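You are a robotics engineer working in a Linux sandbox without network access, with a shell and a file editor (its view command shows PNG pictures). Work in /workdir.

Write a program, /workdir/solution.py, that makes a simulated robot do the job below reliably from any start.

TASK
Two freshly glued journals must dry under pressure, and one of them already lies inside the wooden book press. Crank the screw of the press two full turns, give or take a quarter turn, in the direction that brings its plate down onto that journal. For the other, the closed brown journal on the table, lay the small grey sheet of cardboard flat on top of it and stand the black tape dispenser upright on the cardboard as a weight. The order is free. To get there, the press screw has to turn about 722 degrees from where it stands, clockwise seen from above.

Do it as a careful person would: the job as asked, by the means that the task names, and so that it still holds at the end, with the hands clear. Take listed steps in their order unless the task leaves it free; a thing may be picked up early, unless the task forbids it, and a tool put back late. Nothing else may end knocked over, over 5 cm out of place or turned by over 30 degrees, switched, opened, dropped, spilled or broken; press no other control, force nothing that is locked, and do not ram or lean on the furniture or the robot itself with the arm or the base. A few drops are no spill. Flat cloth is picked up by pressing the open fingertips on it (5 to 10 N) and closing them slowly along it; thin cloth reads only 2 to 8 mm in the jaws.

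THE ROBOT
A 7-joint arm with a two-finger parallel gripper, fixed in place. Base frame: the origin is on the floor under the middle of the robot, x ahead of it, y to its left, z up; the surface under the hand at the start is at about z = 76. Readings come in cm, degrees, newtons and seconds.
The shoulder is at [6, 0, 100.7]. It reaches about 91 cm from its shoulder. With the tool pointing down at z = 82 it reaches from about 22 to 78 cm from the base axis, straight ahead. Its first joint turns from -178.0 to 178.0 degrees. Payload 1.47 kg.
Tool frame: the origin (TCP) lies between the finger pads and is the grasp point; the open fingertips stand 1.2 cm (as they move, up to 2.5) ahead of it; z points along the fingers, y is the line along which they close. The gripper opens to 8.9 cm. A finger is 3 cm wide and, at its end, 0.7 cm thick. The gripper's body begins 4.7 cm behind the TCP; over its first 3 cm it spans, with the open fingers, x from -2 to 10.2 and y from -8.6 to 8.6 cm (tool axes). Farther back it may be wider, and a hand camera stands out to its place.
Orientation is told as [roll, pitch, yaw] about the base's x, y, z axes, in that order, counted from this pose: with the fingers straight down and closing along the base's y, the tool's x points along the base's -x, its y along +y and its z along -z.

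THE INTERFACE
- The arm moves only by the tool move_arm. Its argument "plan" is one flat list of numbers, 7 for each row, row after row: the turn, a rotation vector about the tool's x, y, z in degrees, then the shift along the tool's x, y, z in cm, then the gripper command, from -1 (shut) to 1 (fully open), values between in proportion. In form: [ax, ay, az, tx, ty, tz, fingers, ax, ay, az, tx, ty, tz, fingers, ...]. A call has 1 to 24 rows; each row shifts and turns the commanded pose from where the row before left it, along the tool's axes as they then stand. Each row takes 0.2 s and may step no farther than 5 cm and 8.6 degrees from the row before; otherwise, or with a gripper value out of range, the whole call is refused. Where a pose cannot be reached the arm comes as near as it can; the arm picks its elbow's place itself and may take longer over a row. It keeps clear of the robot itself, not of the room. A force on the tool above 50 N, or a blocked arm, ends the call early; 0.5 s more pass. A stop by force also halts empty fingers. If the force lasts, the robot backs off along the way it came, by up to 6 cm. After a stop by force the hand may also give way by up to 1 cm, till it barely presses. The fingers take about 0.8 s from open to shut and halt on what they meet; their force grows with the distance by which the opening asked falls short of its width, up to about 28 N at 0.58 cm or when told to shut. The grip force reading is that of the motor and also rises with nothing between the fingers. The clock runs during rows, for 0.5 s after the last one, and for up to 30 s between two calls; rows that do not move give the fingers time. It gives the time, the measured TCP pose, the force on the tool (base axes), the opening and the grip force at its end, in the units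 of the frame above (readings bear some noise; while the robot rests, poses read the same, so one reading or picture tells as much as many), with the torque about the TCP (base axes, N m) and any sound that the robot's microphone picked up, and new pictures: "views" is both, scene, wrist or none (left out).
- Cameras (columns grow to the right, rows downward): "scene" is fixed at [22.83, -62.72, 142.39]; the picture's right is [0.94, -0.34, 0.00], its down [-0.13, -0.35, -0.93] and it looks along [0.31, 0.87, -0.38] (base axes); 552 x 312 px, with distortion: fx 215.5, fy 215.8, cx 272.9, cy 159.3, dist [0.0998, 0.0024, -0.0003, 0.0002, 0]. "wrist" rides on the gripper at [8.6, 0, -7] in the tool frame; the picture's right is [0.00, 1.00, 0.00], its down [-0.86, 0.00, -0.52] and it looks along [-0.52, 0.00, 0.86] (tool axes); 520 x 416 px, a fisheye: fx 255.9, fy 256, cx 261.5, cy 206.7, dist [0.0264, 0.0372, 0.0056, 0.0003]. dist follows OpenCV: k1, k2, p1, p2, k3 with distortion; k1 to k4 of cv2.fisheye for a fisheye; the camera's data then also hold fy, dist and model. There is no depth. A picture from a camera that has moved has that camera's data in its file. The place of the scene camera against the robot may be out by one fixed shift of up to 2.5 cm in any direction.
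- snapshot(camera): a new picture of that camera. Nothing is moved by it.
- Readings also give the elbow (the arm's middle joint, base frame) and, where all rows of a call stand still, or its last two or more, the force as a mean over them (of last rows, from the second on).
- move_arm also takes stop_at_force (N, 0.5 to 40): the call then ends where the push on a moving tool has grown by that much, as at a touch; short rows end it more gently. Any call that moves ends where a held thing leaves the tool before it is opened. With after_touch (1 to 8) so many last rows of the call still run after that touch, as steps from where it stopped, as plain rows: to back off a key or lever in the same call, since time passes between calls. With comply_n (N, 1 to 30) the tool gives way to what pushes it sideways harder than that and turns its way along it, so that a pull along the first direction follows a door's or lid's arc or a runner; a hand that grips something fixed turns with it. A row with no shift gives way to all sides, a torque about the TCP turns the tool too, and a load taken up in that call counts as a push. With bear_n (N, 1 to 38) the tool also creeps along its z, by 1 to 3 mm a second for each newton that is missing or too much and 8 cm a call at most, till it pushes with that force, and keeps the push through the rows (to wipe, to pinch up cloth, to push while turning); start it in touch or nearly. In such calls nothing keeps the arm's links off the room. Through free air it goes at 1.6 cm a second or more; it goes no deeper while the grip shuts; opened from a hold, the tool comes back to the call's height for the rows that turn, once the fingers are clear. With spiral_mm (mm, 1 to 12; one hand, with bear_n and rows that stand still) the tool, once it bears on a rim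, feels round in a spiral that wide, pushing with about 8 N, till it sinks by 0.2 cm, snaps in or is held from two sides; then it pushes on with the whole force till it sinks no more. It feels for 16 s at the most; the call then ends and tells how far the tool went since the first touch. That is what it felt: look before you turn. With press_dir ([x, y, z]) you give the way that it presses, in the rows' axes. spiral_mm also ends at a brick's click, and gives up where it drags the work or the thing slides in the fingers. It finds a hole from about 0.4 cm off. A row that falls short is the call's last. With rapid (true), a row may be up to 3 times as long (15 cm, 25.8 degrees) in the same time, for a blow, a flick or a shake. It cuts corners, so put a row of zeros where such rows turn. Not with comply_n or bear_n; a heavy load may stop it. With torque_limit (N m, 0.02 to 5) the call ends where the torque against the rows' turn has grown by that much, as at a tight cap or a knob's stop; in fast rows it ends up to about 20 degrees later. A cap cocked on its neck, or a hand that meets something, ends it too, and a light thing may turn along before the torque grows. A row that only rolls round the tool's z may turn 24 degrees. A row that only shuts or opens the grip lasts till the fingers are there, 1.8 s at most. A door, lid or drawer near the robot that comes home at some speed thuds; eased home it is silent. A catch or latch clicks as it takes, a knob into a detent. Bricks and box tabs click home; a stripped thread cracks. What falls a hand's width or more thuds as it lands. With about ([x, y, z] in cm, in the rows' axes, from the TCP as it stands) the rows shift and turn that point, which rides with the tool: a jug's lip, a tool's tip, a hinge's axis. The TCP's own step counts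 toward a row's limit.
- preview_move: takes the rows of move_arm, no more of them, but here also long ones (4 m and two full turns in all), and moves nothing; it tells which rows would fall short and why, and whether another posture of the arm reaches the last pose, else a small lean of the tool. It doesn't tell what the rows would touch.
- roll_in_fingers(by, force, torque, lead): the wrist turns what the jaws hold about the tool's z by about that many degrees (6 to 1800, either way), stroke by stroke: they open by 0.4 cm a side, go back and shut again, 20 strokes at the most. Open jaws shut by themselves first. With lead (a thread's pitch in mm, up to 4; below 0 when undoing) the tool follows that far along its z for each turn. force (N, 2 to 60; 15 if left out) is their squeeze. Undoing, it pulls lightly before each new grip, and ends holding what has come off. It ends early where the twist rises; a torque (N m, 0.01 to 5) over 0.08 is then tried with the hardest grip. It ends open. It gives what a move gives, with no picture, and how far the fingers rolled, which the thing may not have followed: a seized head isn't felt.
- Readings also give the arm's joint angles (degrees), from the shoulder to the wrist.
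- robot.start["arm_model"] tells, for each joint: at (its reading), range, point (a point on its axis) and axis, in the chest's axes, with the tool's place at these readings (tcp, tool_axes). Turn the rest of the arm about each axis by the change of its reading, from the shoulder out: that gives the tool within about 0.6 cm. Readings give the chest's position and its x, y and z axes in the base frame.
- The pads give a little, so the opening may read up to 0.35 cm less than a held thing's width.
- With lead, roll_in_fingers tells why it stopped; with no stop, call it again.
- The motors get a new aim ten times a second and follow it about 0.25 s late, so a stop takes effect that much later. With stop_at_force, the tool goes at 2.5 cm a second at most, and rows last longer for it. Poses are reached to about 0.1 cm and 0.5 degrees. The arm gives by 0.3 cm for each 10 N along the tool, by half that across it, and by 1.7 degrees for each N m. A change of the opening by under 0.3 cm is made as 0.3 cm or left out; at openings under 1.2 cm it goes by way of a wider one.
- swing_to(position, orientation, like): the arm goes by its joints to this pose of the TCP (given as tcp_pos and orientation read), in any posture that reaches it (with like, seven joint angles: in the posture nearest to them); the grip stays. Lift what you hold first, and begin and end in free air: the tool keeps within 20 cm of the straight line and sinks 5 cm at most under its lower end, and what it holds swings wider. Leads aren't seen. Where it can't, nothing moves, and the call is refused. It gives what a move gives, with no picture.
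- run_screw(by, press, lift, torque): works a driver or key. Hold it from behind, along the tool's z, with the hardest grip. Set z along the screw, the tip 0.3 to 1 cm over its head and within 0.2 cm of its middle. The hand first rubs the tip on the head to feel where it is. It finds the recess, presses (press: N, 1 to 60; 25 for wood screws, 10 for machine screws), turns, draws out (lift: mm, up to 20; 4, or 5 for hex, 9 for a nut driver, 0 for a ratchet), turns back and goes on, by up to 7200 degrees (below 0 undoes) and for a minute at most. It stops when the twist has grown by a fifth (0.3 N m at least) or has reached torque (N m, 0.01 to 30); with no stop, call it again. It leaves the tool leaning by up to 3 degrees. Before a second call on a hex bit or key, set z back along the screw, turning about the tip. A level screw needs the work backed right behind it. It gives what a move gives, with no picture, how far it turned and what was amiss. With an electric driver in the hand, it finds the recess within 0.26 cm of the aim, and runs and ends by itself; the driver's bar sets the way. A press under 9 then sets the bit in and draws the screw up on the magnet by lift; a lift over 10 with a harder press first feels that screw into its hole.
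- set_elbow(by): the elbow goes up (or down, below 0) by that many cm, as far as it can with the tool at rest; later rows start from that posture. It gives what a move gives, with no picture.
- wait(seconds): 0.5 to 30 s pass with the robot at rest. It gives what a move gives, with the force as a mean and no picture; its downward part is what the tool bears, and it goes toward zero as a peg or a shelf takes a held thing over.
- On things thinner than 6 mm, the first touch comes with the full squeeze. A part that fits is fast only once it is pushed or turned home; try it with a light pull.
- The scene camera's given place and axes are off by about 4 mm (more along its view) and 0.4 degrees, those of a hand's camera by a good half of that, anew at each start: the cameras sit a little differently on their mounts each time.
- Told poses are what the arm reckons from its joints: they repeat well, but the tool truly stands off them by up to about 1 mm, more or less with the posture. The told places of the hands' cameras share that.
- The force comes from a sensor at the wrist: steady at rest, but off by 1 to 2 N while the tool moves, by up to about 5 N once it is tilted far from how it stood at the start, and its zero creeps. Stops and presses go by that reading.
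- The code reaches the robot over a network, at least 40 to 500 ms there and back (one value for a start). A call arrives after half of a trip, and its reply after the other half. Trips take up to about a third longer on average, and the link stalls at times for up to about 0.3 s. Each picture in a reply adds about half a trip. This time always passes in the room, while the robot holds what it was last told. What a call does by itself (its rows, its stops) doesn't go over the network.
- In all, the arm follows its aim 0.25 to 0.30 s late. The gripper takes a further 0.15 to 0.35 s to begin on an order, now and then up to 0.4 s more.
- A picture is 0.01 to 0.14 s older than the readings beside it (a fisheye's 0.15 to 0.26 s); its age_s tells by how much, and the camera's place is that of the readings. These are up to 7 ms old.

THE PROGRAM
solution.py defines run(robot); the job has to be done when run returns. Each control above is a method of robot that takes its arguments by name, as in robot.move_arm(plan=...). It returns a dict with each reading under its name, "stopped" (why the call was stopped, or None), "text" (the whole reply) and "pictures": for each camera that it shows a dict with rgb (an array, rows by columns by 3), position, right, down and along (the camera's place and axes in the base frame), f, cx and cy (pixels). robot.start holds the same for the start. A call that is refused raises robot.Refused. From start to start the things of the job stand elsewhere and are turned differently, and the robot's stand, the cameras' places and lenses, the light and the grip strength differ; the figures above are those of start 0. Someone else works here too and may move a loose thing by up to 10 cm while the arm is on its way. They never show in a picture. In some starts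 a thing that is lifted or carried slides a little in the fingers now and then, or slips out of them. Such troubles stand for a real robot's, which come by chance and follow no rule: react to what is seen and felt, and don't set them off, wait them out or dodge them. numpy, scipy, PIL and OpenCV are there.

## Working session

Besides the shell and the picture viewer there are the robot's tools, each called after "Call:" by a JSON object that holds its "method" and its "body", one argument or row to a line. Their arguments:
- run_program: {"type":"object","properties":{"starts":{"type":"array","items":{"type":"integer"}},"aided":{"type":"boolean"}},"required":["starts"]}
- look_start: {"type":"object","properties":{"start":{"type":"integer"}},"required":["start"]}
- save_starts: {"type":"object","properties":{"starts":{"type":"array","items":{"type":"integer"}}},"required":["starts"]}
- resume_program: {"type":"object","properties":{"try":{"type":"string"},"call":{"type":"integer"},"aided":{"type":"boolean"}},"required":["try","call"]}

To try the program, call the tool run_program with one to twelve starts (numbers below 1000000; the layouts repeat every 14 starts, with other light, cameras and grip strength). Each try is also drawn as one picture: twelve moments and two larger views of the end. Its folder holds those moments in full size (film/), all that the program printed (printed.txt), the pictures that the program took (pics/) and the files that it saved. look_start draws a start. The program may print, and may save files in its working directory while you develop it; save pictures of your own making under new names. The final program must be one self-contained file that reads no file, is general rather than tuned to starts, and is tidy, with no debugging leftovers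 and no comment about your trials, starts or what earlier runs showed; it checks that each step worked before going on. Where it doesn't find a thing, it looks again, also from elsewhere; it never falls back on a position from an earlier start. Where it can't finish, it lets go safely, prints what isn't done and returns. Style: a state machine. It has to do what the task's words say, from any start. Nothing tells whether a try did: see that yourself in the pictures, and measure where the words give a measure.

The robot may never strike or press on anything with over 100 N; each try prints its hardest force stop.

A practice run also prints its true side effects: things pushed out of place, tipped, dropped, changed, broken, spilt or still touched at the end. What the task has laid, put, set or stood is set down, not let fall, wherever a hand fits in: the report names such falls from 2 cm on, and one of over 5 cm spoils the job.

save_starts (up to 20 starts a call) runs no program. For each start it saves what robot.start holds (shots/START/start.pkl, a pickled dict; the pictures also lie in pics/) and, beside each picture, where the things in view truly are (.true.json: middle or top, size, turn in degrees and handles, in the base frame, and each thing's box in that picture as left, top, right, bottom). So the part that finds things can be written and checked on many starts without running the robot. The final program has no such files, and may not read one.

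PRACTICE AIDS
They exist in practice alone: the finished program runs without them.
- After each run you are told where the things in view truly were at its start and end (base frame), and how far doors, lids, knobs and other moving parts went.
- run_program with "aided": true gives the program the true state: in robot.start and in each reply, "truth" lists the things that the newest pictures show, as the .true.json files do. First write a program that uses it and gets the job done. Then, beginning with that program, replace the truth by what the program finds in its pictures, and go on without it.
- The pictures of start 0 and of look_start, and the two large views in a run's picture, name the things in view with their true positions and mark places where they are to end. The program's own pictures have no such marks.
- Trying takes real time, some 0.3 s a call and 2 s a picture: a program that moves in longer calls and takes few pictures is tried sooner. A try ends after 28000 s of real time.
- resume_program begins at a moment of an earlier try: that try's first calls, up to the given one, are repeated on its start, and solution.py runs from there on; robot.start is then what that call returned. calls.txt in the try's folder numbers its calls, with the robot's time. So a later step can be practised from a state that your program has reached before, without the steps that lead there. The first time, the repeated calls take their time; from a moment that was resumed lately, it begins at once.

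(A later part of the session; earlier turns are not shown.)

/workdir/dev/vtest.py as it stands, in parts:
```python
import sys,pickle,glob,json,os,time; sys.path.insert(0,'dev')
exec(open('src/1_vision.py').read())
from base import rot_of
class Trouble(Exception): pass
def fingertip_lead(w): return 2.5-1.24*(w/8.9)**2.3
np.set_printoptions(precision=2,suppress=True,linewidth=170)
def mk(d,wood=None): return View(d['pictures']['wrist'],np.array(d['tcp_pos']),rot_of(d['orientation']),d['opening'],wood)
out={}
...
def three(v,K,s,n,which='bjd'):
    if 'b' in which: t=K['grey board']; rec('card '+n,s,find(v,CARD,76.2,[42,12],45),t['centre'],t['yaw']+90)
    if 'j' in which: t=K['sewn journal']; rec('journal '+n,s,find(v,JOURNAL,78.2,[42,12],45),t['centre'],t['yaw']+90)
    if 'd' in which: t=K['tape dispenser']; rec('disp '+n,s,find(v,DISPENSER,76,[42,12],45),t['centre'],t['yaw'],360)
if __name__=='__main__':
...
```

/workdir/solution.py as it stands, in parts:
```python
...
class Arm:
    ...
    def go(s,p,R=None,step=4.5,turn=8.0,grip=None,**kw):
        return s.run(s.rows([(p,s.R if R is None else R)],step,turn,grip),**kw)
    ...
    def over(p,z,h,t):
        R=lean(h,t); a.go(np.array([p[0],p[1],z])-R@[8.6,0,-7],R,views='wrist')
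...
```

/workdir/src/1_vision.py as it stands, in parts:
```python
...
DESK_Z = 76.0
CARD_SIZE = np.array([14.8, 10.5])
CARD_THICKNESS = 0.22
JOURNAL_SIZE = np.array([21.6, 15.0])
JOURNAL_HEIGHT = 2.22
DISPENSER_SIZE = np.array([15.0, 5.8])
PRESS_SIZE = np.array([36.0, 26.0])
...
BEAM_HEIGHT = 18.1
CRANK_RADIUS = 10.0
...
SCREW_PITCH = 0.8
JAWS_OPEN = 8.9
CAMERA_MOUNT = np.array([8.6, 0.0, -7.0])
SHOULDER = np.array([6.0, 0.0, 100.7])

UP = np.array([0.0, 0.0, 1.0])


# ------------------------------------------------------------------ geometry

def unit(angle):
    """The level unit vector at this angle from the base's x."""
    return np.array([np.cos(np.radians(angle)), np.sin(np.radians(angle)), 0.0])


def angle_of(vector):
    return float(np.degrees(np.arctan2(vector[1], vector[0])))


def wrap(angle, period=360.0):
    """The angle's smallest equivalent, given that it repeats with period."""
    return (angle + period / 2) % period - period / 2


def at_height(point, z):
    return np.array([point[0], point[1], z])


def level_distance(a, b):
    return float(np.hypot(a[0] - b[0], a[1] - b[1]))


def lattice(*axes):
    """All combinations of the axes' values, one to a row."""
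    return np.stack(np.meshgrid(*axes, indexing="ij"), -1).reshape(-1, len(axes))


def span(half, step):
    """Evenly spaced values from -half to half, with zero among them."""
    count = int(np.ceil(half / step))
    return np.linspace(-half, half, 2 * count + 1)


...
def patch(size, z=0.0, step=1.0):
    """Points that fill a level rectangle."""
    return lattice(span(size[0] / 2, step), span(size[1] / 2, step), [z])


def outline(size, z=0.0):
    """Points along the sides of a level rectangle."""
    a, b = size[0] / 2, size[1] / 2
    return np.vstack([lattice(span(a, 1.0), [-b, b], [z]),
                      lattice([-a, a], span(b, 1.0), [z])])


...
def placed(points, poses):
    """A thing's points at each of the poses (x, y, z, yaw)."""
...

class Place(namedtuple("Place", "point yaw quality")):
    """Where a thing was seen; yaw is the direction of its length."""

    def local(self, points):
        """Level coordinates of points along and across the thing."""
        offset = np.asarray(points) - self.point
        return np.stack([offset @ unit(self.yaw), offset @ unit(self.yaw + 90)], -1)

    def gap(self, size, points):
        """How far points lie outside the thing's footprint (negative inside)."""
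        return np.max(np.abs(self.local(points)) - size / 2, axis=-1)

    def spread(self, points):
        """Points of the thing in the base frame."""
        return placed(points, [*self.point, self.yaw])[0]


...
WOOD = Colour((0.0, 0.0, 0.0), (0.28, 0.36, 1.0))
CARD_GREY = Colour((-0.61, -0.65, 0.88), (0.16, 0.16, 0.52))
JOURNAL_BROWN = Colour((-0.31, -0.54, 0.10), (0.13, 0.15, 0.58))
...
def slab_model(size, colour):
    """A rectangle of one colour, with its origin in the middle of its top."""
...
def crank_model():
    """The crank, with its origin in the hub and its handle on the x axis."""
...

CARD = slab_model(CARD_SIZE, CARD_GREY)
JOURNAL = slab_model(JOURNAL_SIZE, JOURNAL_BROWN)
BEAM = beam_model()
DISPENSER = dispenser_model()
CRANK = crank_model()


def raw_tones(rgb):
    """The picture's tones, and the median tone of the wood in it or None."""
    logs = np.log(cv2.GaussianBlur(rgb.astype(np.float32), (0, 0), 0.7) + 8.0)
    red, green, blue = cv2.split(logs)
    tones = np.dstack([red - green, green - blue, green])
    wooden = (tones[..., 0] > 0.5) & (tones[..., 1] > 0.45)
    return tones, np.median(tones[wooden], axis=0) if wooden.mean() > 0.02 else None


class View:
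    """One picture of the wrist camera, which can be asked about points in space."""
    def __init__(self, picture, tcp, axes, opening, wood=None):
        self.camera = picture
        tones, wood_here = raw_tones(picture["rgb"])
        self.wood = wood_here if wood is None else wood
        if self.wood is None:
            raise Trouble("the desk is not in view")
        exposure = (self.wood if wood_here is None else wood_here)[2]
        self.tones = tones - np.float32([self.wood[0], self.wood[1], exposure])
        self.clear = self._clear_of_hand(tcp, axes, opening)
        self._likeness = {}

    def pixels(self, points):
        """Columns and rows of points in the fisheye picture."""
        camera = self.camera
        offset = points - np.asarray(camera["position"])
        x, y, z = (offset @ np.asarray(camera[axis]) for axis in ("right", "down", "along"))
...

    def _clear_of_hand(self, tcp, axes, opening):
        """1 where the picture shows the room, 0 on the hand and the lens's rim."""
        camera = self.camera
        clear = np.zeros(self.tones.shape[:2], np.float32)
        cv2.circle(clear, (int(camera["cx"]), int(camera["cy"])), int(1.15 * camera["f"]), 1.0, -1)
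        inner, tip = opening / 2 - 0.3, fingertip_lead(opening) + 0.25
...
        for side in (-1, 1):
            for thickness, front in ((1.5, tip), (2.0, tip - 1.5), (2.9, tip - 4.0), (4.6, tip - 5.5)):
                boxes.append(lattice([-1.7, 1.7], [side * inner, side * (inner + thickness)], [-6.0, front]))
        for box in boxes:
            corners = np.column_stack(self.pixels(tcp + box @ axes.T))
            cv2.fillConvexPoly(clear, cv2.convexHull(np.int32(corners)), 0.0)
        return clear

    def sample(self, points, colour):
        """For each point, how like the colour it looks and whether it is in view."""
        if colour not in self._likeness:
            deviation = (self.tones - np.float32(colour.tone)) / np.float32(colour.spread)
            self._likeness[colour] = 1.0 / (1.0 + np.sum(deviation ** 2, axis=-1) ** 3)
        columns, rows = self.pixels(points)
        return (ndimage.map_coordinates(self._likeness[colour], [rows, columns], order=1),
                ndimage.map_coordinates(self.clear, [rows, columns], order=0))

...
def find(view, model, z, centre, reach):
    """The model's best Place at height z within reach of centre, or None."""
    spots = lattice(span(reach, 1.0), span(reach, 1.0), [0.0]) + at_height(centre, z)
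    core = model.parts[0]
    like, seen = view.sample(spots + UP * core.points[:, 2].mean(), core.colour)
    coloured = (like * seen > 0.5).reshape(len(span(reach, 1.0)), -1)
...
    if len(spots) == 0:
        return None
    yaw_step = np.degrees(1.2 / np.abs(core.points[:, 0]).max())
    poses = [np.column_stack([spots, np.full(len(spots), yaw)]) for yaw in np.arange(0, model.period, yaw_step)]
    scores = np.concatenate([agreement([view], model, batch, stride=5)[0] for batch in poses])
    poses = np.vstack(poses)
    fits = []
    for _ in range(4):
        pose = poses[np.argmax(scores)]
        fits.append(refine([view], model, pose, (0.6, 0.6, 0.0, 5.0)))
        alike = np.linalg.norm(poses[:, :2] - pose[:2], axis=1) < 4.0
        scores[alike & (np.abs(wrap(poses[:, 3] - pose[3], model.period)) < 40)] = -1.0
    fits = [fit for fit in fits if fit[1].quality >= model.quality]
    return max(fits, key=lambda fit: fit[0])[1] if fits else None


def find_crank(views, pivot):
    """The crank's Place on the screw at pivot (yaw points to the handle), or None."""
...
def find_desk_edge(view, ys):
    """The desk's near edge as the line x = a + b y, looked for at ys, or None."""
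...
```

```bash
cd /workdir; python3 - <<'E'
s=open('src/1_vision.py').read()
s=s.replace('''        self.clear = self._clear_of_hand(tcp, axes, opening)
        self._likeness = {}
''','''        self._likeness = {}
        self.clear = np.zeros(tones.shape[:2], np.float32)
        cv2.circle(self.clear, (int(picture["cx"]), int(picture["cy"])), int(1.15 * picture["f"]), 1.0, -1)
        for box in hand_boxes(opening):
            self.hide(tcp + box @ axes.T)
''')
a=s.index('    def _clear_of_hand'); b=s.index('    def sample')
s=s[:a]+'''    def hide(self, points):
        """Leave out the part of the picture that a body with these corners covers."""
        corners = np.int32(np.column_stack(self.pixels(points)))
        cv2.fillConvexPoly(self.clear, cv2.convexHull(corners), 0.0)

'''+s[b:]
s=s.replace('''def raw_tones(''','''def hand_boxes(opening):
    """Boxes, in the tool's frame, round what the wrist camera sees of the hand."""
    inner, tip = opening / 2 - 0.3, fingertip_lead(opening) + 0.25
    boxes = [lattice([-3.0, 3.3], span(6.0, 2.0), [-5.0])]
    for side in (-1, 1):
        for thickness, setback in ((1.5, 0.0), (2.0, 1.5), (2.9, 4.0), (4.6, 5.5)):
            boxes.append(lattice([-1.7, 1.7], [side * inner, side * (inner + thickness)], [-6.0, tip - setback]))
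    return boxes


def raw_tones(''')
s=s.replace('''UP = np.array([0.0, 0.0, 1.0])

''','''UP = np.array([0.0, 0.0, 1.0])


class Trouble(Exception):
    """A step did not work."""

''')
s=s.replace('''class Place(''','''def fingertip_lead(opening):
    """How far the fingertips stand ahead of the TCP; they swing on a linkage."""
    return float(np.interp(opening, [0.0, 3.0, 5.0, 7.0, JAWS_OPEN], [2.5, 2.42, 2.2, 1.8, 1.26]))


class Place(''')
s=s.replace('''    like, seen = view.sample(spots + UP * core.points[:, 2].mean(), core.colour)
    coloured = (like * seen > 0.5).reshape(len(span(reach, 1.0)), -1)
    spots = spots[ndimage.binary_dilation(coloured, iterations=3).ravel()]
''','''    if reach > NEARBY:
        like, seen = view.sample(spots + UP * core.points[:, 2].mean(), core.colour)
        coloured = (like * seen > 0.5).reshape(len(span(reach, 1.0)), -1)
        spots = spots[ndimage.binary_dilation(coloured, iterations=3).ravel()]
''')
s=s.replace('''    """The model's best Place at height z within reach of centre, or None."""''','''    """The model's best Place at height z within reach of centre, or None.

    A wide search tries only the spots that show the colour of the thing's middle.
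    """''')
s=s.replace('''CARD = slab_model(CARD_SIZE, CARD_GREY)
JOURNAL = slab_model(JOURNAL_SIZE, JOURNAL_BROWN)''','''CARD = slab_model(CARD_SIZE, CARD_GREY)
JOURNAL = slab_model(JOURNAL_SIZE, JOURNAL_BROWN)''')
s=s.replace('''CRANK = crank_model()
''','''CRANK = crank_model()

NEARBY, ANYWHERE = 12.0, 45.0       # how far from its centre a search reaches
''')
open('src/1_vision.py','w').write(s)
t=open('dev/vtest.py').read()
t=t.replace("class Trouble(Exception): pass\n","").replace("def fingertip_lead(w): return 2.5-1.24*(w/8.9)**2.3\n","").replace("t['yaw'],360)","t['yaw'])")
open('dev/vtest.py','w').write(t)
E
cat > src/2_arm.py <<'E'


# ----------------------------------------------------------------------- arm

TOOL_AT_ZERO = np.diag([-1.0, 1.0, -1.0])


def tool_axes(x, z):
    return np.column_stack([x, np.cross(z, x), z])


def from_above(heading, lean=0.0):
    """Tool axes with the camera toward heading and the fingers down, leaning that way."""
    cos, sin = np.cos(np.radians(lean)), np.sin(np.radians(lean))
    return tool_axes(cos * unit(heading) + sin * UP, sin * unit(heading) - cos * UP)


def from_side(heading, dip=0.0):
    """Tool axes with one finger over the other, pointing along heading and dip degrees down."""
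    cos, sin = np.cos(np.radians(dip)), np.sin(np.radians(dip))
    return tool_axes(unit(heading + 90), cos * unit(heading) - sin * UP)


def outward(point):
    """The direction from the shoulder to a point."""
    return angle_of(np.asarray(point)[:2] - SHOULDER[:2])


class Arm:
    """Moves the tool between poses of the base frame and keeps the latest readings."""

    def __init__(self, robot):
        self.robot = robot
        self.reading = robot.start
        self.jaws = 1.0
        self.wood = None

    @property
    def position(self):
        return np.array(self.reading["tcp_pos"], float)

    @property
    def axes(self):
        return Rotation.from_euler("xyz", self.reading["orientation"], degrees=True).as_matrix() @ TOOL_AT_ZERO

    @property
    def opening(self):
        return self.reading["opening"]

    def _run(self, rows, **options):
        """Run rows of turn and shift; False if they were stopped."""
        for first in range(0, len(rows), 24):
            plan = [float(value) for row in rows[first:first + 24] for value in (*row, self.jaws)]
            self.reading = self.robot.move_arm(plan=plan, **options)
            if self.reading["stopped"]:
                return False
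        return True

    def follow(self, poses, step=4.0, turn=7.5, **options):
        """Go through (position, axes) poses in straight lines; False if stopped."""
        position, axes = self.position, self.axes
        rows = []
        for goal, goal_axes in poses:
            shift = goal - position
            rotation = Rotation.from_matrix(axes.T @ goal_axes).as_rotvec(degrees=True)
            count = int(max(np.linalg.norm(shift) / step, np.linalg.norm(rotation) / turn)) + 1
            for _ in range(count):
                rows.append([*(rotation / count), *(axes.T @ shift / count)])
                axes = axes @ Rotation.from_rotvec(rotation / count, degrees=True).as_matrix()
            position = goal
        return self._run(rows, **options)

    def travel(self, poses, **options):
        """Go through the poses and make sure that the last one is reached."""
        if not self.follow(poses, **options):
            raise Trouble(self.reading["stopped"])
        if np.linalg.norm(self.position - poses[-1][0]) > 1.5:
            raise Trouble("the arm fell short of its aim")

    def move(self, position, axes=None, **options):
        self.travel([(position, self.axes if axes is None else axes)], **options)

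    def feel(self, position, force, step=0.2, axes=None):
        """Go slowly toward position; True if something was touched on the way."""
        return not self.follow([(position, self.axes if axes is None else axes)], step, stop_at_force=force)

    def swing(self, position, axes, posture=None):
        """Go by the joints to a pose in free air, by default with the elbow up."""
        if posture is None:
            posture = [outward(position), -10, 0, 95, 0, 90, wrap(outward(position) - angle_of(axes[:, 0]))]
        orientation = Rotation.from_matrix(axes @ TOOL_AT_ZERO.T).as_euler("xyz", degrees=True)
        self.reading = self.robot.swing_to(position=[float(value) for value in position],
                                           orientation=orientation.tolist(),
                                           like=[float(angle) for angle in posture])
        if self.reading["stopped"]:
            raise Trouble(self.reading["stopped"])

    def hold(self, rows=1, **options):
        return self._run([[0.0] * 6] * rows, **options)

    def grip(self, opening):
        """Drive the jaws toward an opening and return the one they reach."""
        self.jaws = float(np.clip(2 * opening / JAWS_OPEN - 1, -1, 1))
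        self.hold(2)
        return self.opening

    def load(self):
        """The force and the torque on the resting tool."""
        self.hold(2)
        return np.array(self.reading["contact_force"]), np.array(self.reading["ft_torque"])

    def look(self):
        """A View taken once the arm is at rest, since pictures lag the readings."""
        self.hold(views="wrist")
        view = View(self.reading["pictures"]["wrist"], self.position, self.axes, self.opening, self.wood)
        self.wood = view.wood
        return view

    def look_down(self, eye, lean=15.0):
        """Bring the camera to eye and look at what lies under it."""
        axes = from_above(outward(eye), lean)
        self.move(eye - axes @ CAMERA_MOUNT, axes)
        return self.look()

    def rise(self, z):
        if self.position[2] < z - 0.5:
            self.move(at_height(self.position, z), step=3.0)
E
cat > src/3_job.py <<'E'


# ------------------------------------------------------------------ planning

OVERHANG = 3.1                      # how far the cardboard is slid past the desk's edge
CAMERA_SHADOW = lattice(np.arange(4.0, 13.1, 1.5), span(4.5, 1.5), [0.0])
KNUCKLE_SHADOW = patch((6.0, 18.0), step=1.5)


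def edge_frame(edge, y):
    """The point of the desk's edge at y, and the direction into the desk."""
    offset, slope = edge
    return np.array([offset + slope * y, y, DESK_Z]), angle_of([1.0, -slope])


def card_depth(card, heading):
    """The cardboard's extent along heading, which runs along one of its sides."""
    return CARD_SIZE[0] if abs(wrap(card.yaw - heading, 180)) < 45 else CARD_SIZE[1]


def laying_heading(journal, depth=None):
    """The way the hand points to lay the cardboard square on the journal.

    The hand comes round the robot from the left, where it takes the cardboard.
    Once that is held, its depth along the fingers fixes the journal's axis.
    """
    wanted = min(outward(journal.point) - 90, -80)
    if depth is None:
        return wanted + wrap(journal.yaw - wanted, 90)
    return wanted + wrap(journal.yaw + (0 if depth == CARD_SIZE[0] else 90) - wanted, 180)


class Clutter:
    """A map of what lies on the desk, as a cost for passing over each spot."""

    CELL = 0.5
    CORNER = np.array([5.0, -45.0])
    SHAPE = (170, 260)

    def __init__(self, views, edge, card, solids):
        cells = lattice(np.arange(self.SHAPE[0]), np.arange(self.SHAPE[1]), [0.0]) * self.CELL
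        points = (cells + at_height(self.CORNER, DESK_Z)).reshape(*self.SHAPE, 3)
        samples = [view.sample(points, WOOD) for view in views]
        bare = np.any([like * seen > 0.25 for like, seen in samples], axis=0)
        bare |= card.gap(CARD_SIZE, points) < 0.8
        bare |= points[..., 0] < edge[0] + edge[1] * points[..., 1] + 1.5
        blobs, _ = ndimage.label(~bare)
        larger_than_stain = np.bincount(blobs.ravel()) * self.CELL ** 2 > 4.0
        self.cost = self._near(~bare & larger_than_stain[blobs])
        for place, size in solids:
            self.cost += 5.0 * self._near(place.gap(size, points) < 0)

    def _near(self, taken):
        return np.clip(1.0 - ndimage.distance_transform_edt(~taken) * self.CELL / 2.5, 0.0, 1.0) ** 2

    def under(self, shape, poses):
        """For each pose, the mean cost under the shape's points."""
        cells = (placed(shape, poses)[..., :2] - self.CORNER) / self.CELL
        return ndimage.map_coordinates(self.cost, [cells[..., 0], cells[..., 1]], order=0, cval=1.0).mean(axis=1)

    def along(self, shape, starts, ends):
        """For each pair of poses, the cost of sliding the shape from one to the other."""
        costs = [self.under(shape, starts + share * (ends - starts)) for share in np.linspace(0.1, 1.0, 10)]
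        return np.max(costs, axis=0) + np.mean(costs, axis=0)


def overhanging_pose(edge, y, yaw):
    """The pose of the cardboard, turned by yaw, that juts over the desk's edge at y."""
    point, inward = edge_frame(edge, y)
    depth = card_depth(Place(point, yaw, 1.0), inward)
    return np.array([*(point + (depth / 2 - OVERHANG) * unit(inward)), yaw])


def plan_slide(card, edge, yaw, clutter):
    """Poses that take the cardboard to a free spot, turn it to yaw and bring it over the edge."""
    shape = outline(CARD_SIZE)
    start = np.array([*at_height(card.point, DESK_Z), card.yaw])
    spots = np.vstack([start, lattice(np.arange(20.0, 64.0, 2.0), np.arange(20.0, 64.0, 2.0), [DESK_Z], [card.yaw])])
    on_desk = spots[:, 0] > edge[0] + edge[1] * spots[:, 1] + 6.0
    on_desk[0] = True
    spots = spots[on_desk]
    turned = np.column_stack([spots[:, :3], np.full(len(spots), yaw)])
    to_spot = 300 * (clutter.along(shape, start, spots) + clutter.along(shape, spots, turned))
    to_spot += np.linalg.norm(spots - start, axis=1)
    plans = []
    for y in np.arange(44.0, 57.0, 2.0):        # beside the robot's stand, within its reach
        end = overhanging_pose(edge, y, yaw)
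        cost = to_spot + 300 * clutter.along(shape, turned, end) + np.linalg.norm(turned - end, axis=1)
        best = np.argmin(cost)
        plans.append((cost[best] + 0.7 * abs(y - 48.0), [spots[best], turned[best], end]))
    return min(plans, key=lambda plan: plan[0])[1]


def pressing_heading(card, route, clutter, headings):
    """Of the headings, the one that keeps the hand clearest and the wrist least twisted."""
    poses = np.array([[*card.point, card.yaw], *route])
    outwards = np.array([outward(pose) for pose in poses])

    def cost(heading):
        twists = wrap(heading - outwards[0]) + poses[:, 3] - card.yaw - (outwards - outwards[0])
        hand = np.column_stack([poses[:, :3], outwards + twists])
        crowding = sum(np.sum(clutter.under(shape, hand[0])) + np.sum(clutter.along(shape, hand[:-1], hand[1:])) / 6
                       for shape in (CAMERA_SHADOW, KNUCKLE_SHADOW))
        return crowding + 0.3 * (np.abs(twists).max() / 110) ** 6 + 0.001 * np.abs(twists).max()

    return min(headings, key=cost)


def carrying_headings(start, goal, press):
    """The hand's headings for taking the dispenser at start and leaving it at goal."""
    def options(place):
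        nearest = outward(place.point) + wrap(place.yaw - outward(place.point), 180)
        for heading in (nearest - 180, nearest, nearest + 180):
            cost = (abs(heading - outward(place.point)) / 100) ** 6
            if press is not None:
                shadow = placed(CAMERA_SHADOW, [*place.point, heading])
                cost += 10 * np.mean(press.gap(PRESS_SIZE, shadow) < 0)
            yield heading, cost

    pairs = [(take_cost + leave_cost + abs(leave - take) / 90, take, leave)
             for take, take_cost in options(start) for leave, leave_cost in options(goal)]
    return min(pairs)[1:]


# ----------------------------------------------------------------------- job

TURN_GOAL = 722.0
TURN_TOLERANCE = 75.0
SNUG_FORCE = 8.0                    # on the handle, once the plate bears on the journal
PRESS_FORCE = 6.0                   # of the fingertips on the cardboard

JOURNAL_Z = DESK_Z + JOURNAL_HEIGHT
STACK_Z = JOURNAL_Z + CARD_THICKNESS
CLEAR_Z = DESK_Z + 21.0             # the hand passes over all loose things here
EYE_Z = DESK_Z + 32.0
GRIP_HEIGHT = 3.0                   # of the TCP over the dispenser's foot
DISPENSER_BOX = np.vstack([outline(DISPENSER_SIZE + 0.4, z) for z in (0.0, 5.0)] + [outline((13.0, 2.0), 7.2)])

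SURVEY_SPOTS = [np.array(spot, float) for spot in ((42, 12, 120), (40, -12, 116), (40, 36, 116), (52, 14, 118))]
PRESS_SPOTS = [np.array(spot, float) for spot in ((60, 0, 122), (56, -22, 122), (56, 22, 122))]
SIDE_GRIP_POSTURE = [98, 35, 16, 104, -78, 111, 55]


class Job:
    """The state machine. Each state is a method that returns the next state."""

    MAX_VISITS = 8

    def __init__(self, robot):
        self.robot = robot
        self.arm = Arm(robot)
        self.edge = self.press = self.crank = None
        self.journal = self.card = self.dispenser = None
        self.parking = None         # where the dispenser stood on the desk
        self.destination = None     # where the dispenser is to go
        self.carried = None         # the model of the thing in the jaws
        self.grasp = None           # how that thing lies in them
        self.turned = 0.0
        self.pressed = self.weighted = False

    def run(self):
        self.run_part(self.survey, self.survey)
        self.run_part(self.read_crank, self.read_crank)
        self.run_part(self.inspect_stack, self.inspect_stack)
        self.withdraw()
        if not self.pressed:
            print(f"Not done: two turns of the press screw (it went about {self.turned:.0f} degrees).")
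        if not self.weighted:
            print("Not done: the cardboard on the brown journal with the tape dispenser on it.")
        if self.pressed and self.weighted:
            print(f"Done: the screw went {self.turned:.0f} degrees, and the brown journal is weighted.")

    def run_part(self, state, fallback):
        """Step through states till there is no next one; after trouble, start over."""
        visits = Counter()
        while state is not None:
            visits[state] += 1
            if visits["trouble"] > self.MAX_VISITS or (state != fallback and visits[state] > self.MAX_VISITS):
                self.withdraw()
                return
            try:
                state = state()
            except (Trouble, self.robot.Refused) as trouble:
                print(f"{state.__name__}: {trouble}")
                visits["trouble"] += 1
                self.withdraw()
                state = fallback

    def withdraw(self):
        """Set down whatever is held, let go and bring the hand up into free air."""
        arm = self.arm
        try:
            if self.carried is not None and arm.opening > 0.1:
                arm.feel(arm.position - 8.0 * UP, force=3.0)
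            self.carried = None
            if abs(arm.axes[2, 1]) > 0.5:
                arm.grip(3.0)
                arm.move(arm.position - 4.0 * arm.axes[:, 2], step=0.6)
            elif arm.opening > 0.1:
                arm.grip(max(arm.opening + 1.0, 7.0))
            near_press = self.press is not None and level_distance(arm.position, self.press.point) < 16.0
            arm.rise(DESK_Z + 42.0 if near_press else CLEAR_Z + 3.0)
            arm.grip(JAWS_OPEN)
            arm.swing(SURVEY_SPOTS[0], from_above(0, 5))
        except (Trouble, self.robot.Refused) as trouble:
            print(f"withdraw: {trouble}")

    # Looking

    def survey(self):
        """State: get a first idea of the desk and the loose things."""
        self.arm.swing(SURVEY_SPOTS[0], from_above(0, 5))
        for view, spot in self.wide_views():
            self.edge = self.edge or find_desk_edge(view, np.arange(25.0, 70.0))
            self.journal = self.journal or find(view, JOURNAL, JOURNAL_Z, spot, ANYWHERE)
            self.card = self.card or find(view, CARD, DESK_Z + CARD_THICKNESS, spot, ANYWHERE)
            self.dispenser = self.dispenser or find(view, DISPENSER, DESK_Z, spot, ANYWHERE)
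            if self.edge and self.journal and self.card and self.dispenser:
                break
        return None

    def wide_views(self):
        """Views of the desk from high up, from one spot after another."""
        self.arm.rise(CLEAR_Z)
        for spot in SURVEY_SPOTS:
            self.arm.move(spot, from_above(0, 5))
            yield self.arm.look(), spot

    def look_over(self, point):
        self.arm.rise(CLEAR_Z)
        return self.arm.look_down(at_height(point, EYE_Z))

    def on_journal(self, place):
        return self.journal.gap(JOURNAL_SIZE, place.point) < 0

    def sight(self, view, model, centre, reach=NEARBY):
        """A loose thing's Place in the view, on the desk or on the journal, or None."""
        if model is JOURNAL:
            return find(view, JOURNAL, JOURNAL_Z, centre, reach)
        low = find(view, model, DESK_Z + (CARD_THICKNESS if model is CARD else 0.0), centre, reach)
        if low is not None and not self.on_journal(low):
            return low
        high = find(view, model, STACK_Z, centre, reach)
        return high or low

    def locate(self, model, last, name):
        """A thing's Place as seen from right above it, and that View."""
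        def guesses():
            yield last
            for wide_view, spot in self.wide_views():
                yield self.sight(wide_view, model, spot, ANYWHERE)

        for place in guesses():
            for _ in range(3):
                if place is None:
                    break
                guess, view = place, self.look_over(place.point)
                if model is JOURNAL:
                    self.note_load(view, guess)
                place = self.sight(view, model, guess.point)
                if place is not None and level_distance(place.point, guess.point) < 4.0:
                    return place, view
        raise Trouble(f"the {name} is not to be seen")

    def note_load(self, view, journal):
        """Note what lies on or by the journal, and hide it from the view of the journal."""
        self.journal = journal
        dispenser = self.sight(view, DISPENSER, journal.point)
        if dispenser is not None:
            view.hide(dispenser.spread(DISPENSER_BOX))
        card = self.sight(view, CARD, journal.point)
        if card is not None:
            view.hide(card.spread(outline(CARD_SIZE + 0.4)))
        self.load = (card, dispenser)

    # The press

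    def read_crank(self):
        """State: see where the crank stands and how far it has gone."""
        arm = self.arm
        for spot in PRESS_SPOTS:
            arm.move(spot, from_above(outward(spot), 30))
            slanted = arm.look()
            press = find(slanted, BEAM, DESK_Z + BEAM_HEIGHT, spot, ANYWHERE)
            if press is None:
                continue
            overhead = arm.look_down(at_height(press.point, DESK_Z + 51.0), lean=35)
            press = find(overhead, BEAM, DESK_Z + BEAM_HEIGHT, press.point, 3.0)
            crank = press and find_crank([slanted, overhead], press.point)
            if crank is not None:
                break
        else:
            raise Trouble("the crank of the press is not to be seen")
        if self.crank is not None:
            self.turned += wrap(self.crank.yaw - crank.yaw)
        self.press, self.crank = press, crank
        self.pressed = abs(self.turned - TURN_GOAL) < TURN_TOLERANCE
        if self.turned <= TURN_GOAL - TURN_TOLERANCE:
            return self.turn_crank
        arm.move(SURVEY_SPOTS[0], from_above(0, 5))
        return None

    def turn_crank(self):
        """State: lead the handle round, loosely held, till the turns are full or the plate bears.

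        Over each half turn the hand swings by half of the crank's angle, so that
        a pad always pushes the handle; then it swings back about the handle.
        """
        arm, hub, first = self.arm, self.crank.point, self.crank.yaw
        last = first - (TURN_GOAL - self.turned)

        def pose(angle, middle):
            height = 5.0 - SCREW_PITCH * (first - angle) / 360
            return (hub + CRANK_RADIUS * unit(angle) + height * UP,
                    from_above(outward(hub) + (angle - middle) / 2, 55))

        angle, free = first, True
        while free and angle > last + 3:
            middle = angle - 15 - wrap(angle - 15 - outward(hub), 180)
            position, axes = pose(angle, middle)
            arm.grip(6.0)
            if angle == first:
                arm.move(position + 8.0 * UP, axes)
                if arm.feel(position, force=6.0, step=0.5):
                    raise Trouble("the fingers met something over the handle")
            arm.move(position, axes)
            if not 1.6 < arm.grip(1.3) < 3.0:
                raise Trouble("the handle is not between the fingers")
            arm.grip(2.8)
            end = max(middle - 90, last)
            angles = np.linspace(angle, end, int((angle - end) / 7.6) + 2)[1:]
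            free = arm.follow([pose(a, middle) for a in angles], stop_at_force=SNUG_FORCE)
            reached = middle + wrap(angle_of(arm.position - hub) - middle)
            free = free and abs(reached - end) < 10
            self.turned += angle - reached
            self.crank = self.crank._replace(yaw=reached)
            angle = reached
        arm.grip(7.0)
        arm.rise(DESK_Z + 42.0)
        arm.grip(JAWS_OPEN)
        return self.read_crank

    # The brown journal

    def inspect_stack(self):
        """State: see what lies on the brown journal and choose the next step."""
        self.weighted = False
        self.journal, _ = self.locate(JOURNAL, self.journal, "brown journal")
        card, dispenser = self.load
        self.card, self.dispenser = card or self.card, dispenser or self.dispenser
        loaded = dispenser is not None and self.on_journal(dispenser)
        if card is not None and self.card_is_square(card, slack=2.0 if loaded else 1.0):
            if loaded and np.all(np.abs(card.local(dispenser.point)) < 1.8):
                self.weighted = True
                return None
            self.destination = card
            return self.take_dispenser
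        if loaded:
            self.destination = self.parking
            return self.take_dispenser
        return self.approach_card

    def card_is_square(self, card, slack):
        return (level_distance(card.point, self.journal.point) < 1.4 * slack
                and abs(wrap(card.yaw - self.journal.yaw, 180)) < 10 * slack)

    # The cardboard

    def approach_card(self):
        """State: find the cardboard and choose what to do with it where it lies."""
        self.card, view = self.locate(CARD, self.card, "cardboard")
        self.views = [view]
        if self.on_journal(self.card):
            return self.centre_card
        if self.journal.gap(JOURNAL_SIZE, self.card.spread(patch(CARD_SIZE))).min() < -0.4:
            return self.pull_card_off
        return self.slide_card

    def clutter(self, *solids):
        tall = [(self.dispenser, DISPENSER_SIZE), (self.press, PRESS_SIZE)]
        return Clutter(self.views, self.edge, self.card, [solid for solid in (*tall, *solids) if solid[0]])

    def press_card(self, point, heading, opening):
        """Set the fingertips on the cardboard at point, unless it is no longer there."""
        arm, expected = self.arm, self.card
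        axes = from_above(heading)

        def confirm():
            card = self.sight(arm.look(), CARD, expected.point)
            self.card = card or self.card
            if card is None or level_distance(card.point, expected.point) > 1.5:
                arm.rise(CLEAR_Z)
                return False
            return True

        arm.grip(opening)
        arm.travel([(at_height(point, CLEAR_Z - 4.0), axes), (at_height(point, DESK_Z + 9.0), axes)])
        if not confirm():
            return False
        arm.feel(at_height(point, STACK_Z + fingertip_lead(opening) + 0.7), force=4.0, step=0.5)
        touched = arm.feel(at_height(point, DESK_Z + fingertip_lead(opening) - 0.8), force=3.0)
        if not touched or arm.position[2] - fingertip_lead(opening) > STACK_Z + 0.6:
            raise Trouble("the fingertips did not come down on the cardboard")
        return confirm()

    def drag_card(self, route):
        """Bear on the cardboard and lead it through the poses."""
        arm, card = self.arm, self.card
        hand = np.array([[*card.local(arm.position), 0.0]])
        heading, yaw = angle_of(arm.axes[:, 0]), card.yaw
        poses = []
        for pose in route:
            turn = wrap(pose[3] - yaw, 180)
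            heading, yaw = heading + turn, yaw + turn
            poses.append((at_height(placed(hand, [*pose[:3], yaw])[0, 0], arm.position[2]), from_above(heading)))
        if not arm.follow(poses, step=1.3, turn=5.0, bear_n=PRESS_FORCE):
            raise Trouble(arm.reading["stopped"])

    def steer_card(self, route, z):
        """Drag the cardboard along the route, correct its end by sight and let go."""
        goal = route[-1]
        for _ in range(3):
            self.drag_card(route)
            card = find(self.arm.look(), CARD, z, goal, 6.0)
            self.card = card or Place(at_height(goal, z), goal[3], 0.0)
            if level_distance(self.card.point, goal) < 0.5 and abs(wrap(self.card.yaw - goal[3], 180)) < 3:
                break
            route = [goal]
        self.arm.move(self.arm.position + 1.5 * UP, step=0.4)

    def slide_card(self):
        """State: slide the cardboard till one side juts over the desk's edge."""
        view = self.look_over((self.card.point + [26.0, 48.0, 0.0]) / 2)
        self.views.append(view)
        if self.edge is None:
            self.survey()
        if self.edge is None:
            raise Trouble("the desk's edge is not to be seen")
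        inward = edge_frame(self.edge, 0.0)[1]
        yaw = self.card.yaw + wrap(inward + self.journal.yaw - laying_heading(self.journal) - self.card.yaw, 180)
        route = plan_slide(self.card, self.edge, yaw, self.clutter((self.journal, JOURNAL_SIZE)))
        heading = pressing_heading(self.card, route, self.clutter(), np.arange(0.0, 360.0, 15.0))
        if not self.press_card(self.card.point, heading, opening=6.5):
            return self.approach_card
        self.steer_card(route, DESK_Z + CARD_THICKNESS)
        return self.take_card

    def pull_card_off(self):
        """State: drag cardboard that leans on the journal back down onto the desk."""
        offset = self.journal.local(self.card.point)
        axis = int(np.argmax(np.abs(offset) - JOURNAL_SIZE / 2))
        away = self.journal.yaw + 90 * axis + (0 if offset[axis] > 0 else 180)
        overlap = -self.journal.gap(JOURNAL_SIZE, self.card.spread(patch(CARD_SIZE))).min()
        route = [np.array([*(self.card.point + (overlap + 3.0) * unit(away)), self.card.yaw])]
        heading = pressing_heading(self.card, route, self.clutter(), [away, away + 180])
        if self.press_card(self.card.point + 1.5 * unit(away), heading, opening=4.0):
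            self.steer_card(route, DESK_Z + CARD_THICKNESS)
        return self.inspect_stack

    def centre_card(self):
        """State: slide cardboard that lies askew on the journal to its middle."""
        yaw = self.card.yaw + wrap(self.journal.yaw - self.card.yaw, 180)
        route = [np.array([*self.journal.point, self.card.yaw]), np.array([*self.journal.point, yaw])]
        inward = at_height(self.journal.point - self.card.point, 0.0)
        point = self.card.point + inward * min(1.0, 2.0 / (np.linalg.norm(inward) + 1e-6))
        heading = pressing_heading(self.card, route, self.clutter(), np.arange(0.0, 360.0, 15.0))
        if self.press_card(point, heading, opening=4.0):
            self.steer_card(route, STACK_Z)
        return self.inspect_stack

    def take_card(self):
        """State: take the jutting side of the cardboard by its faces."""
        arm = self.arm
        card, view = self.locate(CARD, self.card, "cardboard")
        self.card = card
        view.hide(card.spread(outline(CARD_SIZE + 2.0)))
        self.edge = find_desk_edge(view, card.point[1] + span(24.0, 1.0)) or self.edge
        rim, inward = edge_frame(self.edge, card.point[1])
        heading = inward + wrap(card.yaw - inward, 90)
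        depth, ahead = card_depth(card, heading), unit(heading)
        side = card.point - depth / 2 * ahead
        overhang = (rim - side) @ unit(inward)
        if overhang < 2.0 or abs(heading - inward) > 12:
            return self.approach_card

        axes = from_side(heading)
        outside = side - 6.0 * ahead
        arm.grip(3.0)
        arm.swing(at_height(outside, CLEAR_Z), axes, SIDE_GRIP_POSTURE)
        arm.move(at_height(outside, DESK_Z + 13.0), axes)
        seen = find(arm.look(), CARD, card.point[2], card.point, NEARBY)
        if seen is not None and level_distance(seen.point, card.point) > 2.5:
            self.card = seen
            raise Trouble("the cardboard is no longer where it was left")
        arm.move(outside, axes, step=2.5)
        bite = min(overhang - 0.6, 2.6)
        if arm.feel(side + (bite - fingertip_lead(0.0)) * ahead, force=4.0, step=0.4, axes=axes):
            arm.move(arm.position - 0.5 * ahead)
        if not 0.1 < arm.grip(0.0) < 0.6:
            raise Trouble("the cardboard is not between the fingers")
        self.carried = CARD
        self.grasp = (heading, depth, (side - arm.position) @ ahead + depth)
        return self.lay_card

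    def lay_card(self):
        """State: carry the cardboard low to the journal, set its far side down, then lower it flat."""
        arm = self.arm
        first, depth, reach = self.grasp
        dip, carry_z = 24.0, JOURNAL_Z + 1.2

        def pose(far_side, heading, angle=dip):
            axes = from_side(heading, angle)
            return far_side - reach * axes[:, 2], axes

        def carry(poses):
            arm.travel(poses, step=2.0, turn=5.0)
            if arm.opening < 0.1:
                raise Trouble("the cardboard slipped out of the fingers")

        def aim():
            heading = laying_heading(self.journal, depth)
            return at_height(self.journal.point + depth / 2 * unit(heading), carry_z), heading

        start = at_height(arm.position + reach * unit(first), DESK_Z + 0.8)
        carry([pose(start, first, angle) for angle in np.linspace(0.0, dip, 6)])
        start[2] = carry_z
        goal, heading = aim()
        carry([pose(start + share * (goal - start), first + share * (heading - first))
               for share in np.linspace(0.0, 1.0, 10)])
        journal = find(arm.look(), JOURNAL, JOURNAL_Z, self.journal.point, NEARBY)
        if journal is not None and level_distance(journal.point, self.journal.point) > 1.5:
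            self.journal = journal
            goal, heading = aim()
            carry([pose(goal, heading)])
        arm.feel(pose(at_height(goal, JOURNAL_Z - 0.2), heading)[0], force=2.0, step=0.12)
        self.lower_card(at_height(goal, JOURNAL_Z), heading, depth, dip, depth - reach)
        self.withdraw()
        return self.inspect_stack

    def lower_card(self, far_side, heading, depth, dip, inset):
        """Let the near side of the cardboard ride down on the lower finger, then draw that out."""
        arm, opening = self.arm, 3.0

        def pose(slope, angle):
            axes = from_side(heading, angle)
            near_side = far_side - depth * from_side(heading, slope)[:, 2]
            return near_side + inset * axes[:, 2] + opening / 2 * axes[:, 1], axes

        arm.grip(1.5)
        self.carried = None
        arm.move(pose(dip - 2, dip + 4)[0], from_side(heading, dip + 4), step=0.5, jaws=opening)
        lowest = np.degrees(np.arcsin((0.8 + (inset + fingertip_lead(opening)) * np.sin(np.radians(45))) / depth))
        stages = zip(np.linspace(dip - 2, lowest, 6), np.linspace(dip + 4, 45, 6))
        if not arm.follow([pose(slope, angle) for slope, angle in stages], stop_at_force=5.0):
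            arm.move(arm.position + 0.3 * UP)
        arm.move(arm.position - 3.5 * unit(heading), step=0.3)

    # The dispenser

    def take_dispenser(self):
        """State: grip the dispenser across its middle and take up its weight."""
        arm = self.arm
        if self.destination is None:
            raise Trouble("there is no place for the dispenser")
        place, _ = self.locate(DISPENSER, self.dispenser, "tape dispenser")
        arm.grip(8.2)
        for _ in range(4):
            take, leave = carrying_headings(place, self.destination, self.press)
            hover = place.point + 11.0 * UP
            midway = (angle_of(arm.axes[:, 0]) + take) / 2
            arm.travel([((arm.position + hover) / 2, from_above(midway)), (hover, from_above(take))])
            aimed, place = place, self.sight(arm.look(), DISPENSER, place.point)
            if place is None:
                return self.take_dispenser
            self.dispenser = place
            if level_distance(place.point, aimed.point) < 1.2 and abs(wrap(place.yaw - aimed.yaw, 180)) < 6:
                break
        overlap = -self.journal.gap(JOURNAL_SIZE, place.spread(patch(DISPENSER_SIZE))).min()
        if overlap < 0:
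            self.parking = place
        axes = from_above(take)
        arm.move(at_height(place.point, arm.position[2] - 1.0), axes)
        if arm.feel(place.point + GRIP_HEIGHT * UP, force=5.0, step=0.5):
            if arm.position[2] > place.point[2] + GRIP_HEIGHT + 1.5:
                raise Trouble("the fingers met something over the dispenser")
            arm.move(arm.position + 0.8 * UP)
        empty = arm.load()
        if not 4.6 < arm.grip(0.0) < 6.6:
            raise Trouble("the dispenser is not squarely between the fingers")
        self.carried = DISPENSER
        height = arm.position[2] - place.point[2]
        arm.move(arm.position + 1.0 * UP, step=0.3)
        force, torque = np.subtract(arm.load(), empty)
        if force[2] > -2.5:
            raise Trouble("the dispenser did not come up")
        if abs(100 * (torque @ axes[:, 1]) / force[2]) > 3.0:
            raise Trouble("the dispenser is not held at its middle")
        self.grasp = (take, leave, height)
        return self.set_dispenser

    def set_dispenser(self):
        """State: carry the dispenser low to its destination and stand it there."""
        arm, goal = self.arm, self.destination
        take, leave, height = self.grasp
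        start = at_height(arm.position, STACK_Z + height + 1.6)
        end = at_height(goal.point, start[2])
        arm.travel([(start + share * (end - start), from_above(take + share * (leave - take)))
                    for share in (0.0, 0.5, 1.0)], step=1.5, turn=5.0)
        if arm.opening < 4.6:
            raise Trouble("the dispenser slipped out of the fingers")
        if not arm.feel(at_height(end, DESK_Z + height - 1.0), force=5.0, step=0.15):
            raise Trouble("the dispenser found nothing to stand on")
        arm.hold(6, bear_n=4.0)
        arm.grip(8.2)
        self.carried = None
        self.dispenser = Place(arm.position - height * UP, leave, 0.0)
        arm.move(arm.position + 7.0 * UP, step=1.5)
        return self.inspect_stack


def run(robot):
    Job(robot).run()
E
python3 - <<'E'
s=open('/workdir/src/2_arm.py').read()
s=s.replace('''    def _run(self, rows, **options):
        """Run rows of turn and shift; False if they were stopped."""
        for first in range(0, len(rows), 24):
            plan = [float(value) for row in rows[first:first + 24] for value in (*row, self.jaws)]''','''    def _run(self, rows, jaws=None, **options):
        """Run rows of turn and shift, with a new opening if given; False if stopped."""
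        if jaws is not None:
            self.jaws = jaws
        command = np.clip(2 * self.jaws / JAWS_OPEN - 1, -1, 1)
        for first in range(0, len(rows), 24):
            plan = [float(value) for row in rows[first:first + 24] for value in (*row, command)]''')
s=s.replace("self.jaws = 1.0","self.jaws = JAWS_OPEN").replace('''        self.jaws = float(np.clip(2 * opening / JAWS_OPEN - 1, -1, 1))
        self.hold(2)''','''        self.hold(2, jaws=opening)''')
open('/workdir/src/2_arm.py','w').write(s)
E
cat > dev/dbg.py <<'E'


# ---- development logging only
import sys as _sys, time as _time
_log=open('log.txt','w')
def _w(*a): print(*a,file=_log,flush=True)
_pics=[]
class _Spy:
    def __init__(s,r): s.r=r; s.start=r.start; s.Refused=r.Refused; s.n=0; s.prev={}
    def __getattr__(s,k):
        def f(**kw):
            s.n+=1
            fr=_sys._getframe(1); who=[]
            while fr:
                if fr.f_code.co_name not in('run','run_part','_run','follow','travel','f','<module>','hold') and fr.f_code.co_filename==f.__code__.co_filename: who.append(fr.f_code.co_name)
                fr=fr.f_back
            r=getattr(s.r,k)(**kw); tr=''
            for t in r.get('truth',[]):
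                n={'grey board':'C','tape dispenser':'D','sewn journal':'J','press screw':'S'}.get(t['name'])
                if not n or (n=='J' and t['centre'][0]>70): continue
                v=t['now']-1278 if n=='S' else (t['centre'],t['yaw'],t['tilt'],t['foot_top_z'][0])
                if s.prev.get(n)!=v: tr+=f' {n}{v}'
                s.prev[n]=v
            if 'tcp_pos' in r: _w(s.n,'/'.join(who[::-1]),'t',r['t'],np.round(r['tcp_pos'],1).tolist(),'F',r['contact_force'],'op',r['opening'],(r['stopped'] or '')[:90],tr)
            if r.get('pictures'): _pics.append((s.n,r))
            return r
        return f
_find=find
def find(view,model,z,centre,reach):
    p=_find(view,model,z,centre,reach)
    n=[k for k,v in globals().items() if v is model][0]
    _w('     find',n,round(z,1),reach,p and (np.round(p.point[:2],1).tolist(),round(p.yaw,1),round(float(p.quality),2)))
    return p
def run(robot):
    try: Job(_Spy(robot)).run()
    finally: pickle.dump(_pics,open('pics.pkl','wb'))
import pickle
E
cat > dev/build.sh <<'E'
#!/bin/bash
cd /workdir; cat src/1_vision.py src/2_arm.py src/3_job.py > solution.py
for x in "$@"; do cat dev/$x.py >> solution.py; done
python3 -m py_compile solution.py
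E
chmod +x dev/build.sh; dev/build.sh dbg
```

```text
(no output)
```

Call:
{"method": "run_program", "body": {
  "starts": [8],
  "aided": true
}}

```text
start 8: the program ran to its end; ended at 314 s after 140 calls; force stops 0; side effects: none; picture: runs/009_start8/film.png
truly, at the start (base frame, cm): press screw middle [74.9, 0.8, 98.9], turned to 1278.0 degrees (shut 0.0, open 2925.0); grey board middle [51.6, 37.5, 76.1], turned -70.0 degrees; sewn journal middle [35.2, 19.4, 76.9], turned 87.0 degrees; tape dispenser middle [38.1, -10.5, 79.6], turned -18.0 degrees
truly, at the end (base frame, cm): press screw middle [73.9, 0.8, 97.4], turned to 1955.4 degrees (shut 0.0, open 2925.0); grey board middle [22.5, 49.4, 76.1], turned -64.0 degrees; sewn journal middle [35.2, 19.4, 76.9], turned 87.0 degrees; tape dispenser middle [38.1, -10.5, 79.6], turned -18.0 degrees; brown journal front board middle [35.2, 19.5, 78.1], turned to -0.0 degrees (shut 0.0, open 175.0)
truly, parts that move: press screw turns from 0 (shut) to 2925 (open) degrees: 1278 at the start, 1277.9 to 1955.4 on the way, 1955.4 at the end; brown journal front board turns from 0 (shut) to 175 (open) degrees: -0 at the start, -0 to -0 on the way, -0 at the end; press platen slides from 0 (shut) to 65 (open) mm: 28.4 at the start, 28.4 to 43.5 on the way, 43.5 at the end; fifth signature turns from 0 (shut) to 175 (open) degrees: -0 at the start, -0 to -0 on the way, -0 at the end; fourth signature turns from 0 (shut) to 175 (open) degrees: -0 at the start, -0 to -0 on the way, -0 at the end; second signature turns from 0 (shut) to 175 (open) degrees: -0 at the start, -0 to -0 on the way, -0 at the end; third signature turns from 0 (shut) to 175 (open) degrees: -0 at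 the start, -0 to -0 on the way, -0 at the end; cover spine turns from 90 (shut) to 0 (open) degrees: -0 at the start, -0 to -0 on the way, -0 at the end
Not done: the cardboard on the brown journal with the tape dispenser on it.
```

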